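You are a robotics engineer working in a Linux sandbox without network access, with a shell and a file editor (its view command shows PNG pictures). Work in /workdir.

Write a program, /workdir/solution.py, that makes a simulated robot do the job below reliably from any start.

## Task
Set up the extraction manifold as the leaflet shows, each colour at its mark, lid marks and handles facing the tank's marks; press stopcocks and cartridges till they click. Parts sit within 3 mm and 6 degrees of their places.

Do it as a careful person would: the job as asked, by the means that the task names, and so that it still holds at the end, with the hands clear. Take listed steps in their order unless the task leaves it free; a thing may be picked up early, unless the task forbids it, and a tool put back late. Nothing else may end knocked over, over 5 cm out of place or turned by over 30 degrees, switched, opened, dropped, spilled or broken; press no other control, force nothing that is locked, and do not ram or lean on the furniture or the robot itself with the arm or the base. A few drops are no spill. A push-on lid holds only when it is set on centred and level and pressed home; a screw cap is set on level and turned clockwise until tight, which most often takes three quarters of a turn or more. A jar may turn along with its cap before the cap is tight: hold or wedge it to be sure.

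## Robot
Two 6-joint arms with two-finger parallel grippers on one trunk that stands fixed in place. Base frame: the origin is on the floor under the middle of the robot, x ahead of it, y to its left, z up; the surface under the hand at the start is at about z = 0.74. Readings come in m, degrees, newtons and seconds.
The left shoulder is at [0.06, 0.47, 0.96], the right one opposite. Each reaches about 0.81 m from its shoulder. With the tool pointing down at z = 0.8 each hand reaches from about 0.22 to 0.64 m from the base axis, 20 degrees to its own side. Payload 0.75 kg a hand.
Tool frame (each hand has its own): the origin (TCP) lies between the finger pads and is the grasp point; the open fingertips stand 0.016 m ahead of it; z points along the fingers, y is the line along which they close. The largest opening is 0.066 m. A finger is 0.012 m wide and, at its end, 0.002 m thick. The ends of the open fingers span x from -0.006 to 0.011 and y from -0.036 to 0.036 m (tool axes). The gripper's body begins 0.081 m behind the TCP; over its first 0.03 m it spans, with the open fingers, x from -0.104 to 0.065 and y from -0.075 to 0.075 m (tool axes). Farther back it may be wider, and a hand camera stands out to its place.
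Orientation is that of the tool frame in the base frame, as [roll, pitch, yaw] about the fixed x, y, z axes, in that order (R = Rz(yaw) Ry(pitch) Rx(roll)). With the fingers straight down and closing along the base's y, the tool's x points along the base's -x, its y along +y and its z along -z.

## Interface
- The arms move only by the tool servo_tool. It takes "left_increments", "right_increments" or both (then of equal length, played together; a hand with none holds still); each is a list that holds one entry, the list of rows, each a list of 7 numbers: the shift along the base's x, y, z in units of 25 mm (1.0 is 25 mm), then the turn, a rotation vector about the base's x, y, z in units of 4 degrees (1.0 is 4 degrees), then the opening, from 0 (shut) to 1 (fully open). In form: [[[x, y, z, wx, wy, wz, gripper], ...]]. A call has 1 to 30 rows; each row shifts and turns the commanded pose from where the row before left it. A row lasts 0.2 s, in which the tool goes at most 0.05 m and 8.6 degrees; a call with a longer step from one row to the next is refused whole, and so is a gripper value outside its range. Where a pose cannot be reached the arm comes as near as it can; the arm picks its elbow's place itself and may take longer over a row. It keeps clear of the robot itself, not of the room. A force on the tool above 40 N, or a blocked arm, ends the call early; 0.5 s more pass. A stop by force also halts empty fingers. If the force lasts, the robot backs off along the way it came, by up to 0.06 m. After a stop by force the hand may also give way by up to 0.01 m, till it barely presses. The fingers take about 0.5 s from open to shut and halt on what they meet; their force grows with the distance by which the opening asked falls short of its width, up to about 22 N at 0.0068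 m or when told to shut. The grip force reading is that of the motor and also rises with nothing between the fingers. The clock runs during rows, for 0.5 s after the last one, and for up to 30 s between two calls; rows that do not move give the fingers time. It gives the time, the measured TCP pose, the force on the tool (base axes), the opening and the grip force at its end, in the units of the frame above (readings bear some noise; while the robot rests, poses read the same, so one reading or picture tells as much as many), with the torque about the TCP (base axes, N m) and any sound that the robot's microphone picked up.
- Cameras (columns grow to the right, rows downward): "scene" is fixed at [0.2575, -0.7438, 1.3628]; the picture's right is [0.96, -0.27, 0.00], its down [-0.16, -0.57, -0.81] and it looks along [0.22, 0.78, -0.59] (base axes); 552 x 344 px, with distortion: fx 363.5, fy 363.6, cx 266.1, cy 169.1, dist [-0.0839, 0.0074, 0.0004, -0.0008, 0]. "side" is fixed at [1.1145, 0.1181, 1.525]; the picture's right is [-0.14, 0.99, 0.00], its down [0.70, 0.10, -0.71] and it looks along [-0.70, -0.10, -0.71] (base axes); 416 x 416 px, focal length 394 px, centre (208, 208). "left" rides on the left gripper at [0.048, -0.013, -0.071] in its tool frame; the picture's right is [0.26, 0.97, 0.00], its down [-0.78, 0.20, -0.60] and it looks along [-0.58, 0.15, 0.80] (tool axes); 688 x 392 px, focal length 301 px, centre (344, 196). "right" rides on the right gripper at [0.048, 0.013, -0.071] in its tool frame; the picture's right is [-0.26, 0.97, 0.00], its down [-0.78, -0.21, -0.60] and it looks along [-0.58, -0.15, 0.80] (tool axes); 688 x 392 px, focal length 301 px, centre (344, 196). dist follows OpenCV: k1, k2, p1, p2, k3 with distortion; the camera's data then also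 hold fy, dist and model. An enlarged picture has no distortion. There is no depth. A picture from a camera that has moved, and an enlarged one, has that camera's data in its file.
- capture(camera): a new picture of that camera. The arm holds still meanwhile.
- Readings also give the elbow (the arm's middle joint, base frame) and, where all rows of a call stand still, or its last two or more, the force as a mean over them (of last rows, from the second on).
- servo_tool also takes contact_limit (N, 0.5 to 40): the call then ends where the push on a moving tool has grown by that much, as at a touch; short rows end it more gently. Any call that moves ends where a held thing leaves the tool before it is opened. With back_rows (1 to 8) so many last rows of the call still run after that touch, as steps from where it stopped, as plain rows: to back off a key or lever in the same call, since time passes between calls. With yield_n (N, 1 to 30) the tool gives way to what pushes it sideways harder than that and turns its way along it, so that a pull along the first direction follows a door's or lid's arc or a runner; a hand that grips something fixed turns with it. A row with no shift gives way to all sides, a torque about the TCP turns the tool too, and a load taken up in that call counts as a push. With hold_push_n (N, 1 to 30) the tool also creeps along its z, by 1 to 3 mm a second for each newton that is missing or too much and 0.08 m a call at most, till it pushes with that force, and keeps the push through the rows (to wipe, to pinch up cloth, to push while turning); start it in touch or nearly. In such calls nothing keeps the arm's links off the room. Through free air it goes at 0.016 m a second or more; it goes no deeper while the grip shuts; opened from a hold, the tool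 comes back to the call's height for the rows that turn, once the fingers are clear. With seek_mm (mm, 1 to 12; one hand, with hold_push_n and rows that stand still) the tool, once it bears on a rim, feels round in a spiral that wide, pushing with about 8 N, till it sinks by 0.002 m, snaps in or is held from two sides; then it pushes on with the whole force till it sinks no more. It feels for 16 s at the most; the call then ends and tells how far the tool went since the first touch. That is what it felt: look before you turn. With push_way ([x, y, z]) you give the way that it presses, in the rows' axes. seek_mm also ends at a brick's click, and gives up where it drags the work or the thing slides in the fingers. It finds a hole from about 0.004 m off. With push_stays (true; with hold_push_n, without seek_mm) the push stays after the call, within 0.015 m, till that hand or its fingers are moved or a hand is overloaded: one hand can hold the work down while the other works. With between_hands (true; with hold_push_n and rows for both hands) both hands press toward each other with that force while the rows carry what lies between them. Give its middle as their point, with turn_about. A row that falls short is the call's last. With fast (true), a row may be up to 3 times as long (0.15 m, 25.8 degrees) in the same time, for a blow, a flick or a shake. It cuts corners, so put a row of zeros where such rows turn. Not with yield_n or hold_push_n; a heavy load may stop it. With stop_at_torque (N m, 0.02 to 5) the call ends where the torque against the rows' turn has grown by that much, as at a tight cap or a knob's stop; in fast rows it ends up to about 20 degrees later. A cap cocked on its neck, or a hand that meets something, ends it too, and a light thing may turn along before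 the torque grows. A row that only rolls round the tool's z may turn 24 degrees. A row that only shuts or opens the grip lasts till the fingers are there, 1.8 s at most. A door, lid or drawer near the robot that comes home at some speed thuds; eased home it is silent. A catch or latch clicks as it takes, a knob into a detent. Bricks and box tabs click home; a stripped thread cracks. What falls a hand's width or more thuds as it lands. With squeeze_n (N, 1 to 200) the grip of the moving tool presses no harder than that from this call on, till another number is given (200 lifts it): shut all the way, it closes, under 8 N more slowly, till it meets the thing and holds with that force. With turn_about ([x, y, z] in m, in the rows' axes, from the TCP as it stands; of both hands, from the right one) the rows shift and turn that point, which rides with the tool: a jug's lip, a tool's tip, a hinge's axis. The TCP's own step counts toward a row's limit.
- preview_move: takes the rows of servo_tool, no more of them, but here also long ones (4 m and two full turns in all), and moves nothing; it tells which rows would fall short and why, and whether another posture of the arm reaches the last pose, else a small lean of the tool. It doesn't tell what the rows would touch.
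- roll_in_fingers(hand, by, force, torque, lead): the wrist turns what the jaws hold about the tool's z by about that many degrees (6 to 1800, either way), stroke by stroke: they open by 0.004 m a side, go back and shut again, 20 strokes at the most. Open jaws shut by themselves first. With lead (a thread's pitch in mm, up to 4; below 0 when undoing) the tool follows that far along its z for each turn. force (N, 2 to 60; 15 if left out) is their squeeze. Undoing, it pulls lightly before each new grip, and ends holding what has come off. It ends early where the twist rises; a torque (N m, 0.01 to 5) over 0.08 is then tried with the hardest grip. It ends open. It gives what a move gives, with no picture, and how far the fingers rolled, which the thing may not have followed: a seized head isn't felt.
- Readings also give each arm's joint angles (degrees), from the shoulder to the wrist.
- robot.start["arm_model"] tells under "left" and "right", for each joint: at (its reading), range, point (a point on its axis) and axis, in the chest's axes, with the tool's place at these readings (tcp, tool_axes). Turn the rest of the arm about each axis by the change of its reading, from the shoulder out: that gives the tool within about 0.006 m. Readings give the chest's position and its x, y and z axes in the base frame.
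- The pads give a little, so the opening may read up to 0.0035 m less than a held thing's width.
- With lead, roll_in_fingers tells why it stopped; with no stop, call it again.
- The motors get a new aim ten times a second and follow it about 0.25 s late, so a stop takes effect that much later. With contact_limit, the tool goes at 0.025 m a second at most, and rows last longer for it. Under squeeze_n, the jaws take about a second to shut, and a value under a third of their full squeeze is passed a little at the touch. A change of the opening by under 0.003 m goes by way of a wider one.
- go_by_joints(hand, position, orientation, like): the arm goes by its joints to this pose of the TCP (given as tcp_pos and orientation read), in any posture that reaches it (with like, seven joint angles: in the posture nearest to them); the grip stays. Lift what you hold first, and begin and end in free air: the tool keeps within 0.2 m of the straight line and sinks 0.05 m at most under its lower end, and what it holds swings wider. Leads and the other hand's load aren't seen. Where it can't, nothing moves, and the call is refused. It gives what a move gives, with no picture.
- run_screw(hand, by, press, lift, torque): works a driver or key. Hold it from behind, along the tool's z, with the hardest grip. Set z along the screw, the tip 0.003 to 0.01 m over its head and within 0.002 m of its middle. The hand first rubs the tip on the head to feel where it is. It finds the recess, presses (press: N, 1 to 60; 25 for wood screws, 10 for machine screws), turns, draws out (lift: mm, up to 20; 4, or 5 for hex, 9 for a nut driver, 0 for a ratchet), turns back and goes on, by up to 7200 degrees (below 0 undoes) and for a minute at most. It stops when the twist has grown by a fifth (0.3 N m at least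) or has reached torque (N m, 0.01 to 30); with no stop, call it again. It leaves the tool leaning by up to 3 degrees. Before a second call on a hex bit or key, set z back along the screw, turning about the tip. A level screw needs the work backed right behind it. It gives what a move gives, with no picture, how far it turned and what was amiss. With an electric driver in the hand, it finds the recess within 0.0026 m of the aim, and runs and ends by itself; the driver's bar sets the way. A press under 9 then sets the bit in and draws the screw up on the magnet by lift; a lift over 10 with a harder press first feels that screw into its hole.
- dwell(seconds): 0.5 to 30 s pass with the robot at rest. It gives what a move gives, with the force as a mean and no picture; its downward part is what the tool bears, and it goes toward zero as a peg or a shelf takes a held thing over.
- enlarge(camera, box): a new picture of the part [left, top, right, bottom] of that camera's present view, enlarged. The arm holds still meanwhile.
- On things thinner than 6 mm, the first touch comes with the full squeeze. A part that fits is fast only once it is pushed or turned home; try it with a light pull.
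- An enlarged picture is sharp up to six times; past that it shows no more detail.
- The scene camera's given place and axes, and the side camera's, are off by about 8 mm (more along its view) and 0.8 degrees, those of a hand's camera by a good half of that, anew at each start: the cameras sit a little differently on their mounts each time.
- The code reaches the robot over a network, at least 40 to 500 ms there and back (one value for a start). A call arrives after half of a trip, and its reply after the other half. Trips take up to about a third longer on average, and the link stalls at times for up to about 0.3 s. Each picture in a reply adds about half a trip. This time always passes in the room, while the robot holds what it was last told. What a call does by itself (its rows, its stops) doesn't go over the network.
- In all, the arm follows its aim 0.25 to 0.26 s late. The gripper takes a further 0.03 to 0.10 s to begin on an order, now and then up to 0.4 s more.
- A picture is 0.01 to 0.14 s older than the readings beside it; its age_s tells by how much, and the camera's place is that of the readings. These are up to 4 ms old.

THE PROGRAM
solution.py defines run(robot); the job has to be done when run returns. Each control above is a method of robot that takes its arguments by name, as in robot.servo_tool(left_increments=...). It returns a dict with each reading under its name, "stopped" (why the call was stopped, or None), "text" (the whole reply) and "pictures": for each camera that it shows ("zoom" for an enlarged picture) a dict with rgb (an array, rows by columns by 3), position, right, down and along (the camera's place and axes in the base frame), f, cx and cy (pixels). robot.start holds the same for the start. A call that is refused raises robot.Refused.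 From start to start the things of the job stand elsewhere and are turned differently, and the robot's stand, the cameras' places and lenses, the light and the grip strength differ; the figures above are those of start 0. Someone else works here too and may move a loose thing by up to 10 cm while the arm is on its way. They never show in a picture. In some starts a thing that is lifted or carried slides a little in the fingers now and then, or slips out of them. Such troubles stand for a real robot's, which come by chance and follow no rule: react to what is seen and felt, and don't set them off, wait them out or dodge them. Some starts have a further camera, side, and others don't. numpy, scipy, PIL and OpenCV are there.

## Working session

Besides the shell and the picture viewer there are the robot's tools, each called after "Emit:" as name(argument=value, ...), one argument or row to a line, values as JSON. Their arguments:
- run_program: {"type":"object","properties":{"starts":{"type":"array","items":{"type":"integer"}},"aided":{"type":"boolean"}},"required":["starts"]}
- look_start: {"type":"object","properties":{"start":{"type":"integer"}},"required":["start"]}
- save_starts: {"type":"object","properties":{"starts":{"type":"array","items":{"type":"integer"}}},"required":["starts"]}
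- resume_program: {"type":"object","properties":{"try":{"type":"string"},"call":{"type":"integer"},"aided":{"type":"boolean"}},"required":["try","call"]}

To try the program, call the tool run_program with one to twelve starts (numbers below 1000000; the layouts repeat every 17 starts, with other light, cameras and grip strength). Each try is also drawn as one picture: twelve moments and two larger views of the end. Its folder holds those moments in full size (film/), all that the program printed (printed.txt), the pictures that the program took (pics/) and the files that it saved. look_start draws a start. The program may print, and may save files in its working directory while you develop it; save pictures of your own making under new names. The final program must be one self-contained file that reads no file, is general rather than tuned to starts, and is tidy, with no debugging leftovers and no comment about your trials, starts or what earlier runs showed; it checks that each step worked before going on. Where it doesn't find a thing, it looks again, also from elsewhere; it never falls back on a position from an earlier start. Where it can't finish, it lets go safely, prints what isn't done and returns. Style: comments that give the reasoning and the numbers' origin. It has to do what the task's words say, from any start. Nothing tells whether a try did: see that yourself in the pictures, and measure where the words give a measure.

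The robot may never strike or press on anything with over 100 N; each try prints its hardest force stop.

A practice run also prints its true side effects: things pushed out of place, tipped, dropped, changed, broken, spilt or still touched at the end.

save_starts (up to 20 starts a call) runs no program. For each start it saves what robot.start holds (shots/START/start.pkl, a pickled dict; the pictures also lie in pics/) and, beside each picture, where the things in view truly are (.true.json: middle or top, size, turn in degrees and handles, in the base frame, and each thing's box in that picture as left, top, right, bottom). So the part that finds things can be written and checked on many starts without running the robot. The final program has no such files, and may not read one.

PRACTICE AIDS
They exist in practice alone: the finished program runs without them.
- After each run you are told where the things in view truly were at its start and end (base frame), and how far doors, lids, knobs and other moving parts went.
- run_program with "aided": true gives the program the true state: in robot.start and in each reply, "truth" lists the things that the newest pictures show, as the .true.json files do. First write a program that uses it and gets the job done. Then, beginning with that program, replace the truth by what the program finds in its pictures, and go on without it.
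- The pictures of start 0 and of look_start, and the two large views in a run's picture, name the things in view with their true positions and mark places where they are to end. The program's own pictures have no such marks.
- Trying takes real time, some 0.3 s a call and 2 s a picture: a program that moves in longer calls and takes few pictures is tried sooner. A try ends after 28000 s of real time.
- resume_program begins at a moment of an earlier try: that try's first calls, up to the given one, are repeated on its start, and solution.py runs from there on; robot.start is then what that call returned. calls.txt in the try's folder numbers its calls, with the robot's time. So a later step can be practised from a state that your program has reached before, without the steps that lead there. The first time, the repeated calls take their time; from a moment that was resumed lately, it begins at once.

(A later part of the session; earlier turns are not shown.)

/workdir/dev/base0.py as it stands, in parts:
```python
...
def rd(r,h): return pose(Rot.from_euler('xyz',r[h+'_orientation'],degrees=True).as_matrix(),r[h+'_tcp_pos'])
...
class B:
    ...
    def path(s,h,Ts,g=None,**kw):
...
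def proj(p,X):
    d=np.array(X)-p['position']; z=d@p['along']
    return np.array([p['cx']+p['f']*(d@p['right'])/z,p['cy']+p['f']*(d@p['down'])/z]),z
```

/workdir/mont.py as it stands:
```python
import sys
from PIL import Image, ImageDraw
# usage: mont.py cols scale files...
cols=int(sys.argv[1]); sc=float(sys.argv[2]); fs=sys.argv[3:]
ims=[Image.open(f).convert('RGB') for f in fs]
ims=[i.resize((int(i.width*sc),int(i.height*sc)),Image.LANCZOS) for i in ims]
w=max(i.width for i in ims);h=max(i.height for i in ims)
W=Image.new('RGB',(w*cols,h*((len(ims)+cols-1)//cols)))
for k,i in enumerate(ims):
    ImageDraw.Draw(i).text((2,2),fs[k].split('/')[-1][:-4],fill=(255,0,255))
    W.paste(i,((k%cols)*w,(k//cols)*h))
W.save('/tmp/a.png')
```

```bash
cd /workdir; ls runs/006_start*/pics/*.png | sed 's/.*start//; s/pics.//' | tr '\n' ' '; python3 - <<'E'
import sys; sys.path.insert(0,'dev')
from base0 import *
import cv2,json
L=[e for e in pickle.load(open('runs/006_start0/log.pkl','rb')) if e['kind']=='pic'][:6]
ims=[]
for e in L:
    f=f"runs/006_start0/pics/{e['n']:03d}_zoom"; p={k:np.array(v) for k,v in json.load(open(f+'.json')).items()}
    im=cv2.imread(f+'.png'); im=(255*(im/255.)**.5).astype(np.uint8); im=cv2.resize(im,None,fx=1.4,fy=1.4); T=rd(e['state'],'right')
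    ax=0 if len(ims)<3 else 1
    for z in np.arange(-.2,.03,.02):
        for a in np.arange(-.12,.121,.02):
            X=np.zeros(3);X[2]=z;X[ax]=a
            u,_=proj(p,T[:3,:3]@X+T[:3,3]); cv2.circle(im,tuple((u*1.4).astype(int)),3 if abs(z)+abs(a)<1e-6 else 1,(0,0,255) if a>-1e-6 else (255,0,0),-1)
    ims.append(im)
cv2.imwrite('/tmp/a.png',np.vstack([np.hstack(ims[:3]),np.hstack(ims[3:])]))
E
```

```text
0/000_left.png 0/000_right.png 0/000_scene.png 0/000_side.png 0/008_zoom.png 0/010_zoom.png 0/011_zoom.png 0/015_zoom.png 0/017_zoom.png 0/018_zoom.png 0/025_right.png 0/026_zoom.png 0/027_zoom.png 0/028_zoom.png 0/029_zoom.png 0/030_zoom.png 0/038_right.png 0/039_zoom.png 0/040_zoom.png 0/049_right.png 0/051_zoom.png 0/052_zoom.png 0/060_right.png 0/061_zoom.png 0/069_left.png 0/070_zoom.png 0/071_zoom.png 0/072_zoom.png 0/080_left.png 0/081_zoom.png 0/082_zoom.png 14/000_left.png 14/000_right.png 14/000_scene.png 14/000_side.png 14/008_right.png 14/009_zoom.png 14/010_zoom.png 14/011_zoom.png 14/012_zoom.png 14/022_right.png 14/023_zoom.png 14/029_right.png 14/030_zoom.png 14/038_right.png 14/047_left.png 14/048_zoom.png 14/049_zoom.png 14/058_left.png 14/059_zoom.png Traceback (most recent call last):
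  File "<stdin>", line 7, in <module>
FileNotFoundError: [Errno 2] No such file or directory: 'runs/006_start0/pics/005_zoom.json'
```

View /tmp/a.png

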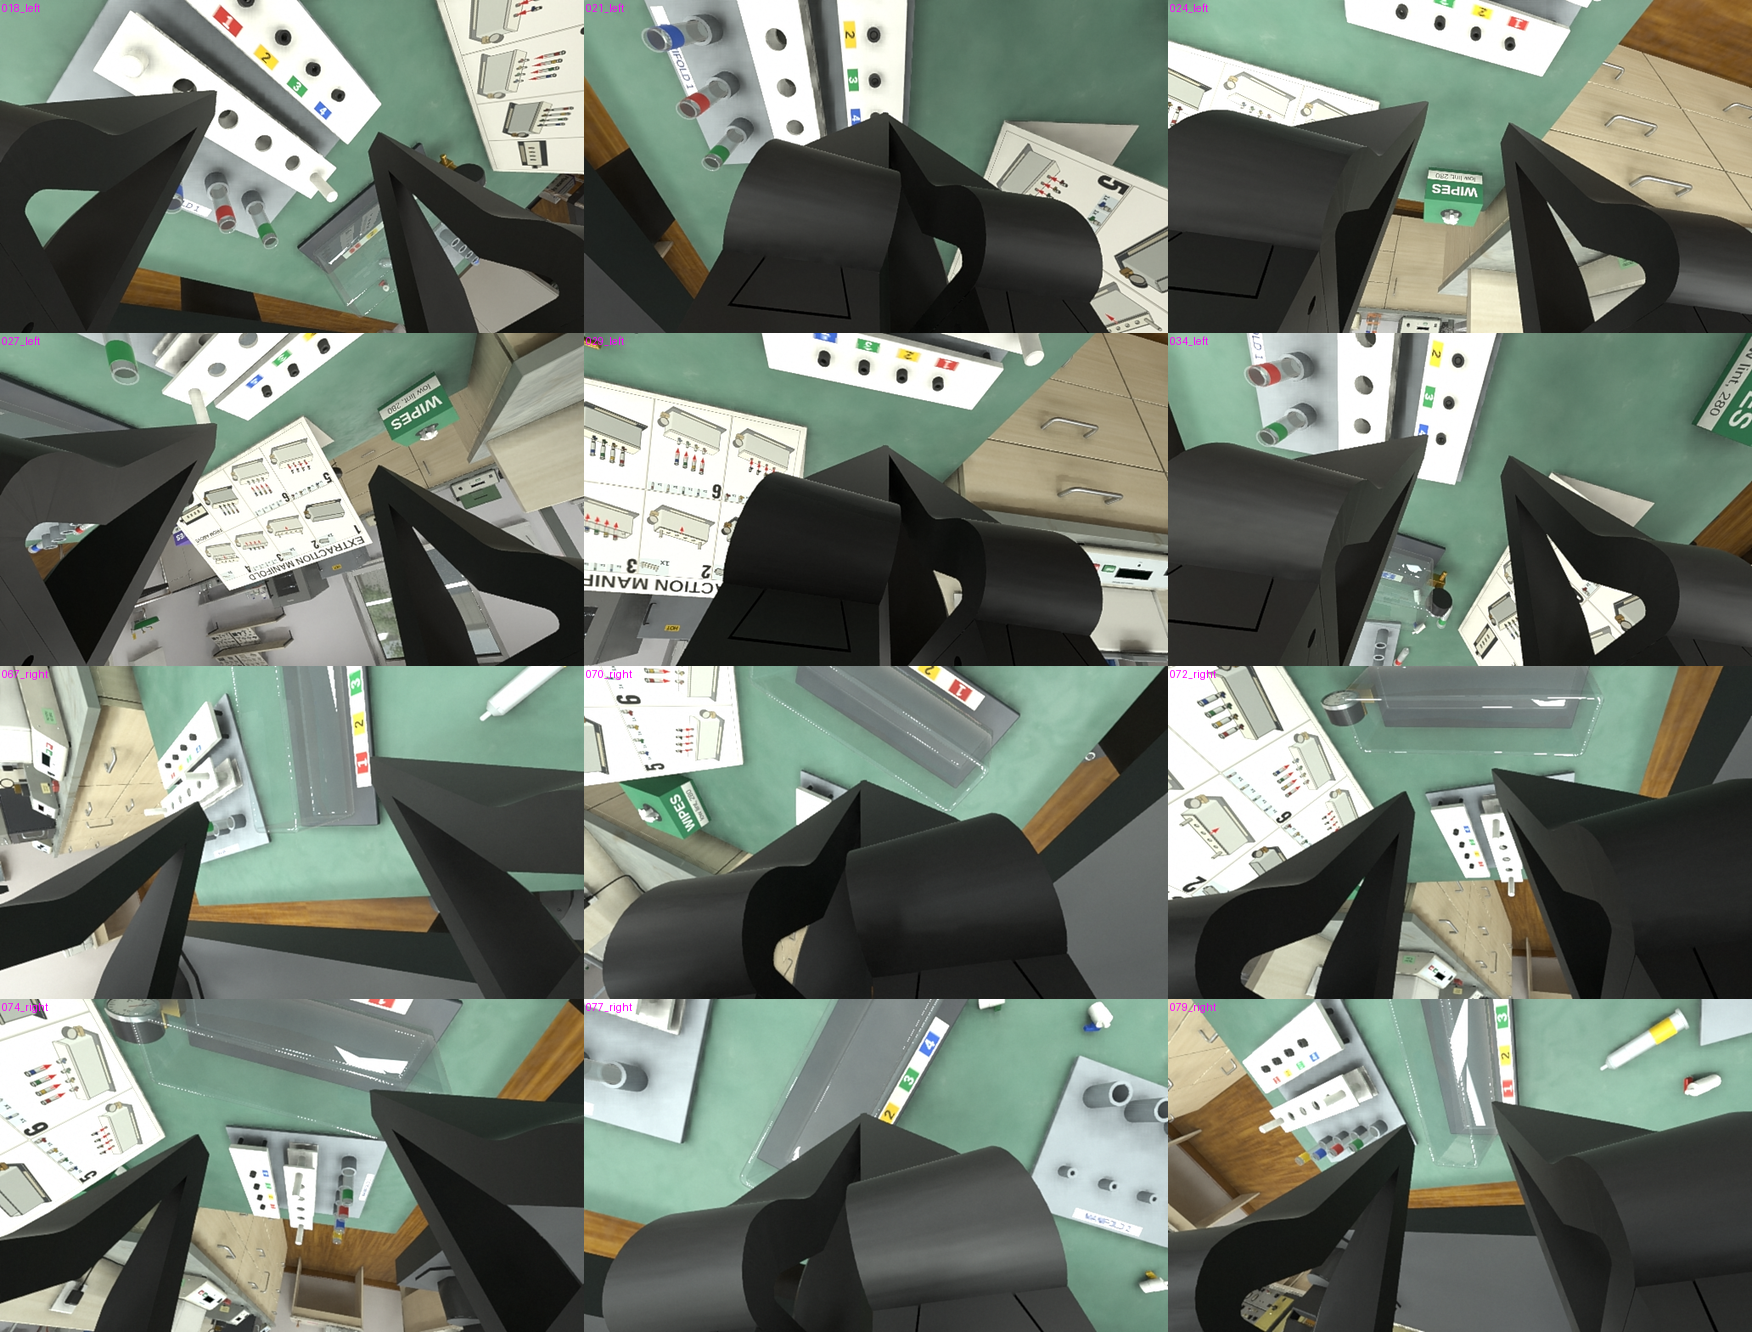

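```bash
cd /workdir; rm /tmp/a.png; cat > dev/util0.py <<'E'
import sys; sys.path.insert(0,'/workdir/dev')
from base0 import *
import cv2,json,glob
def pics(run):
    L=[e for e in pickle.load(open(f'/workdir/runs/{run}/log.pkl','rb')) if e['kind']=='pic']
    F=[f for f in sorted(glob.glob(f'/workdir/runs/{run}/pics/*.png')) if '/000_' not in f]
    assert len(L)==len(F)
    for e,f in zip(L,F):
        e['file']=f; e['id']=int(f.split('/')[-1].split('_')[0]); e['p']={k:np.array(v) for k,v in json.load(open(f[:-3]+'json')).items()}; e['p']['rgb']=cv2.imread(f)[:,:,::-1].copy()
    return L
E
python3 - <<'E'
import sys; sys.path.insert(0,'dev')
from util0 import *
ims=[]
for e in pics('006_start0')[:6]:
    p=e['p']
    im=p['rgb'][:,:,::-1]; im=(255*(im/255.)**.5).astype(np.uint8); im=cv2.resize(im,None,fx=1.3,fy=1.3); T=rd(e['state'],'right')
    ax=0 if len(ims)<3 else 1
    for z in np.arange(-.2,.03,.02):
        for a in np.arange(-.12,.121,.02):
            X=np.zeros(3);X[2]=z;X[ax]=a
            u,_=proj(p,T[:3,:3]@X+T[:3,3]); cv2.circle(im,tuple((u*1.3).astype(int)),4 if abs(z)+abs(a)<1e-6 else 2,(0,0,255) if a>-1e-6 else (255,0,0),-1)
    ims.append(im)
cv2.imwrite('/tmp/a.png',np.vstack([np.hstack(ims[:3]),np.hstack(ims[3:])]))
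E
```

```text
(no output)
```

View /tmp/a.png

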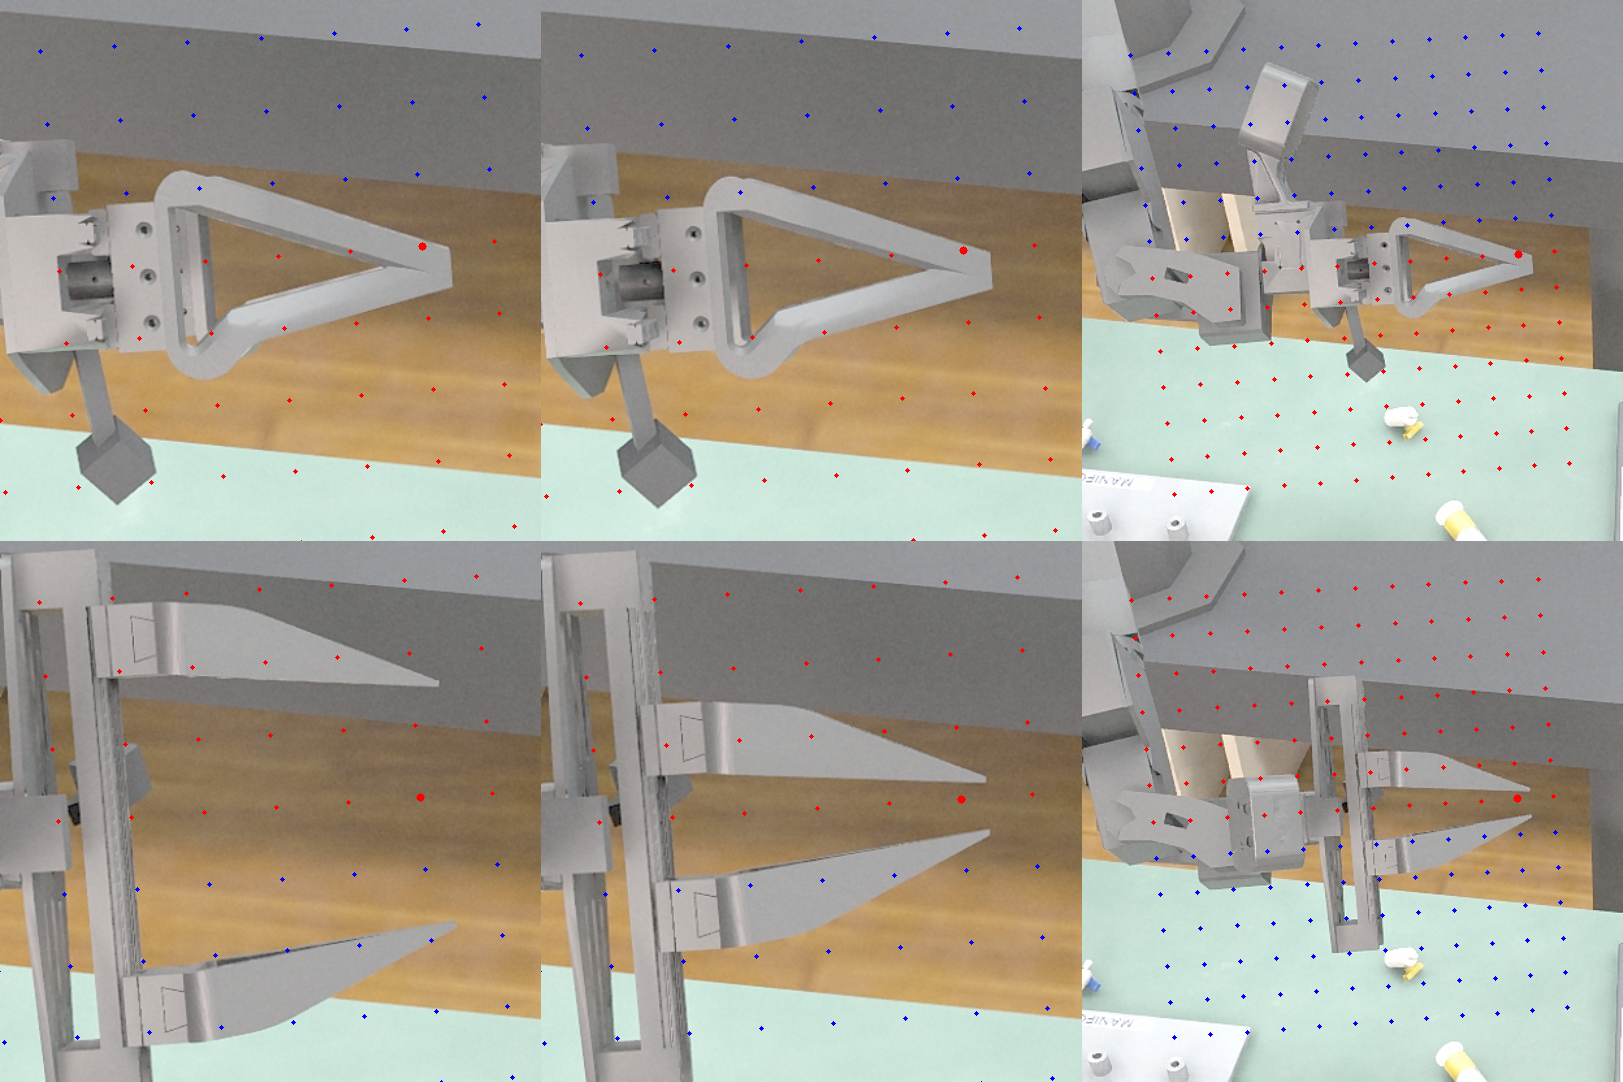

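```bash
cd /workdir; rm /tmp/a.png; A=runs/006_start0/pics; B=runs/006_start14/pics; python3 mont.py 3 0.85 $A/026_zoom.png $A/028_zoom.png $A/029_zoom.png $A/070_zoom.png $A/071_zoom.png $A/072_zoom.png $B/009_zoom.png $B/011_zoom.png $B/023_zoom.png $B/030_zoom.png $B/048_zoom.png $A/051_zoom.png
```

```text
(no output)
```

View /tmp/a.png

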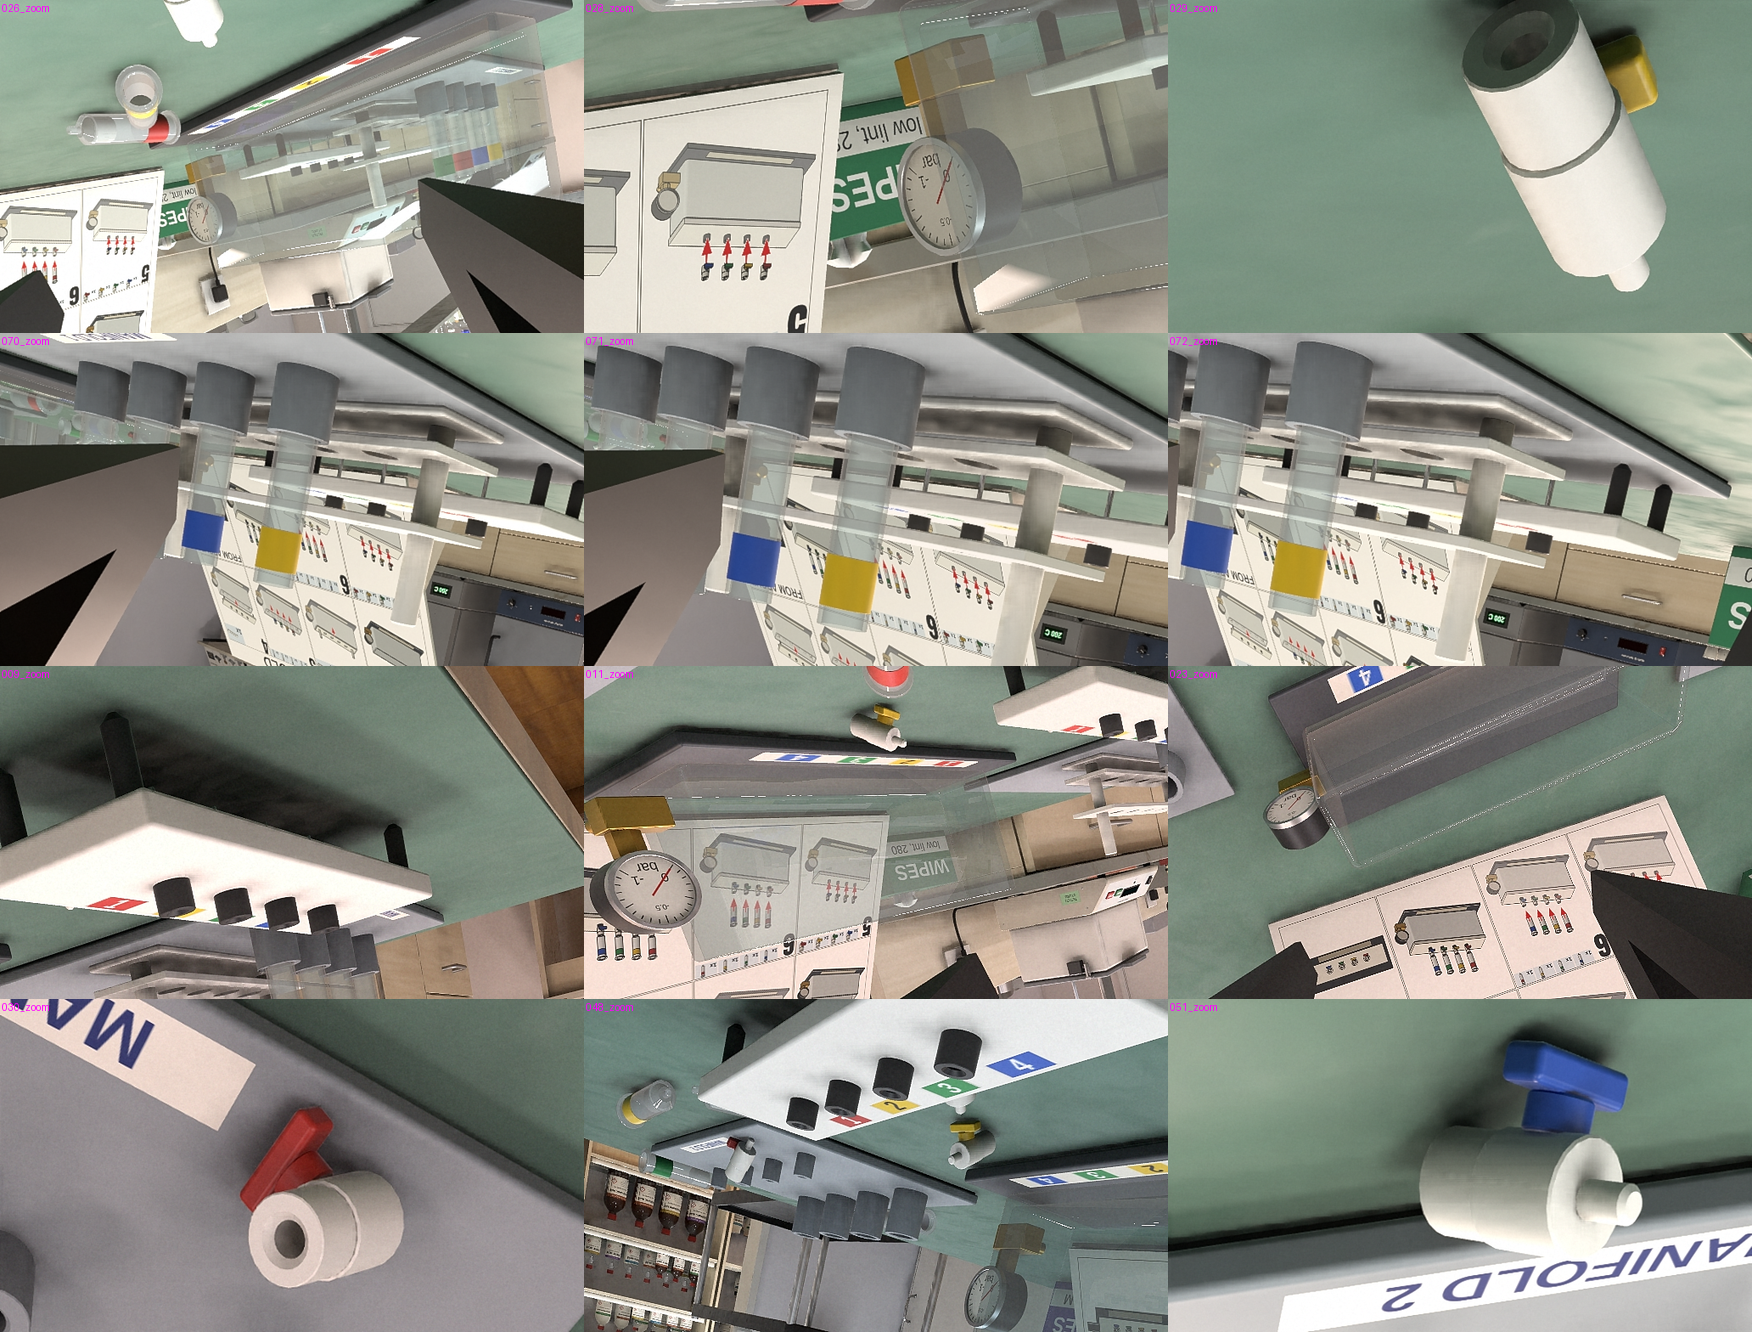

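```bash
mkdir -p /workdir/src && cd /workdir && python3 - <<'E'
import pickle,numpy as np,cv2
np.set_printoptions(precision=2,suppress=True,linewidth=170)
for s in range(17):
    d=pickle.load(open(f'shots/{s}/start.pkl','rb')); out=[]
    for c in ('left','right','scene'):
        p=d['pictures'][c]; im=cv2.GaussianBlur(p['rgb'],(0,0),1.5); hsv=cv2.cvtColor(im,cv2.COLOR_RGB2HSV).astype(float); I=im.astype(float)
        m=(hsv[...,0]>45)&(hsv[...,0]<95)&(hsv[...,1]>30)&(hsv[...,2]>60)
        M=np.median(I[m],0); mn=I.min(2); w=(mn>np.percentile(mn,97))&(I.max(2)<252)
        W=np.median(I[w],0) if w.sum()>20 else np.ones(3)*255
        out.append(f"{M[0]/M[1]:.2f} {M[2]/M[1]:.2f} {M[1]:3.0f} w {W[0]/W[1]:.2f} {W[2]/W[1]:.2f} {W[1]:3.0f} f{p['f']:.0f}{'D' if 'dist' in p else ''}")
    from scipy.spatial.transform import Rotation as Rot
    R=Rot.from_euler('xyz',d['left_orientation'],degrees=True).as_matrix(); p=d['pictures']['left']
    print(s,' | '.join(out),(R.T@(p['position']-d['left_tcp_pos'])*1e3).round(1),R.T@p['along'],p['rgb'].shape[1])
E
```

```text
0 0.82 0.85 135 w 1.03 0.95 241 f301 | 0.82 0.86 145 w 1.00 0.96 247 f301 | 0.80 0.90 109 w 0.99 0.99 190 f364D [ 48.7 -12.8 -71.9] [-0.58  0.15  0.8 ] 688
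1 0.80 0.87 128 w 1.03 0.96 243 f301 | 0.76 0.90 127 w 0.99 0.98 213 f301 | 0.85 0.87 112 w 1.09 0.94 187 f380D [ 47.6 -12.5 -71.7] [-0.58  0.15  0.8 ] 688
2 0.75 0.90 113 w 0.97 1.00 224 f301 | 0.76 0.91 121 w 0.97 0.99 213 f301 | 0.77 0.90 105 w 1.00 0.99 184 f446D [ 47.8 -12.1 -71.7] [-0.58  0.15  0.8 ] 688
3 0.76 0.88 136 w 0.99 1.00 250 f301 | 0.75 0.92 174 w 1.00 1.00 255 f301 | 0.79 0.89 141 w 0.98 0.99 228 f381D [ 48.6 -12.9 -71.6] [-0.58  0.15  0.8 ] 688
4 0.77 0.91 133 w 1.00 1.00 251 f301 | 0.77 0.94 145 w 0.98 1.00 237 f301 | 0.78 0.92 149 w 1.00 0.98 228 f446D [ 47.5 -12.9 -71.7] [-0.58  0.15  0.8 ] 688
5 0.86 0.81 124 w 1.04 0.93 227 f301 | 0.77 0.86 159 w 0.94 1.00 240 f301 | 0.82 0.81 124 w 0.98 0.95 183 f344D [ 48.4 -13.1 -71.6] [-0.58  0.15  0.8 ] 688
6 0.77 0.86 162 w 1.00 1.00 255 f301 | 0.75 0.86 154 w 1.00 1.00 255 f301 | 0.77 0.88 146 w 0.98 0.97 226 f412D [ 48.  -12.2 -71.3] [-0.58  0.15  0.8 ] 688
7 0.78 0.91 116 w 1.00 1.00 229 f301 | 0.80 0.89  97 w 1.01 0.99 175 f301 | 0.82 0.86 106 w 1.01 0.96 177 f446D [ 48.5 -12.7 -71.7] [-0.58  0.15  0.8 ] 688
8 0.75 0.88 127 w 0.97 0.98 232 f301 | 0.78 0.87 135 w 1.01 0.95 237 f301 | 0.75 0.90 125 w 0.97 0.97 213 f316D [ 48.3 -13.1 -71.4] [-0.58  0.15  0.8 ] 688
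9 0.77 0.86 125 w 0.99 0.97 241 f301 | 0.77 0.88 124 w 1.00 0.97 230 f301 | 0.76 0.89 114 w 0.99 0.95 197 f351D [ 47.8 -13.3 -71.5] [-0.58  0.15  0.8 ] 688
10 0.74 0.90 125 w 0.98 0.99 245 f301 | 0.72 0.94 141 w 0.94 0.99 249 f301 | 0.78 0.92 118 w 0.97 0.98 193 f446D [ 48.3 -13.1 -71.8] [-0.58  0.15  0.8 ] 688
11 0.83 0.84 168 w 1.00 0.99 250 f301 | 0.81 0.86 151 w 1.02 0.94 237 f301 | 0.81 0.86 135 w 1.01 0.93 213 f325D [ 48.6 -12.3 -71.3] [-0.58  0.15  0.8 ] 688
12 0.71 0.95 111 w 0.93 1.03 223 f301 | 0.76 0.96 112 w 0.97 1.02 196 f301 | 0.77 0.92 119 w 0.97 0.98 192 f446D [ 47.9 -12.  -71.7] [-0.58  0.15  0.8 ] 688
13 0.75 0.93 118 w 0.97 1.01 232 f301 | 0.75 0.96 114 w 0.96 1.05 172 f301 | 0.68 1.01 121 w 0.85 1.11 188 f341D [ 47.7 -12.9 -71.6] [-0.58  0.15  0.8 ] 688
14 0.76 0.92 136 w 1.00 1.00 255 f301 | 0.85 0.89 143 w 1.00 0.97 250 f301 | 0.83 0.92 147 w 1.02 0.98 244 f426D [ 48.6 -12.6 -71.8] [-0.58  0.15  0.8 ] 688
15 0.76 0.96 139 w 0.97 1.03 233 f301 | 0.74 0.96 134 w 0.95 1.03 211 f301 | 0.78 0.88 139 w 1.03 0.96 224 f358D [ 47.4 -13.1 -71.7] [-0.58  0.15  0.8 ] 688
16 0.78 0.91 140 w 1.00 0.97 236 f301 | 0.76 0.96 180 w 1.00 1.00 255 f301 | 0.75 0.94 130 w 0.97 1.01 203 f446D [ 48.1 -12.4 -71.8] [-0.58  0.15  0.8 ] 688
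```

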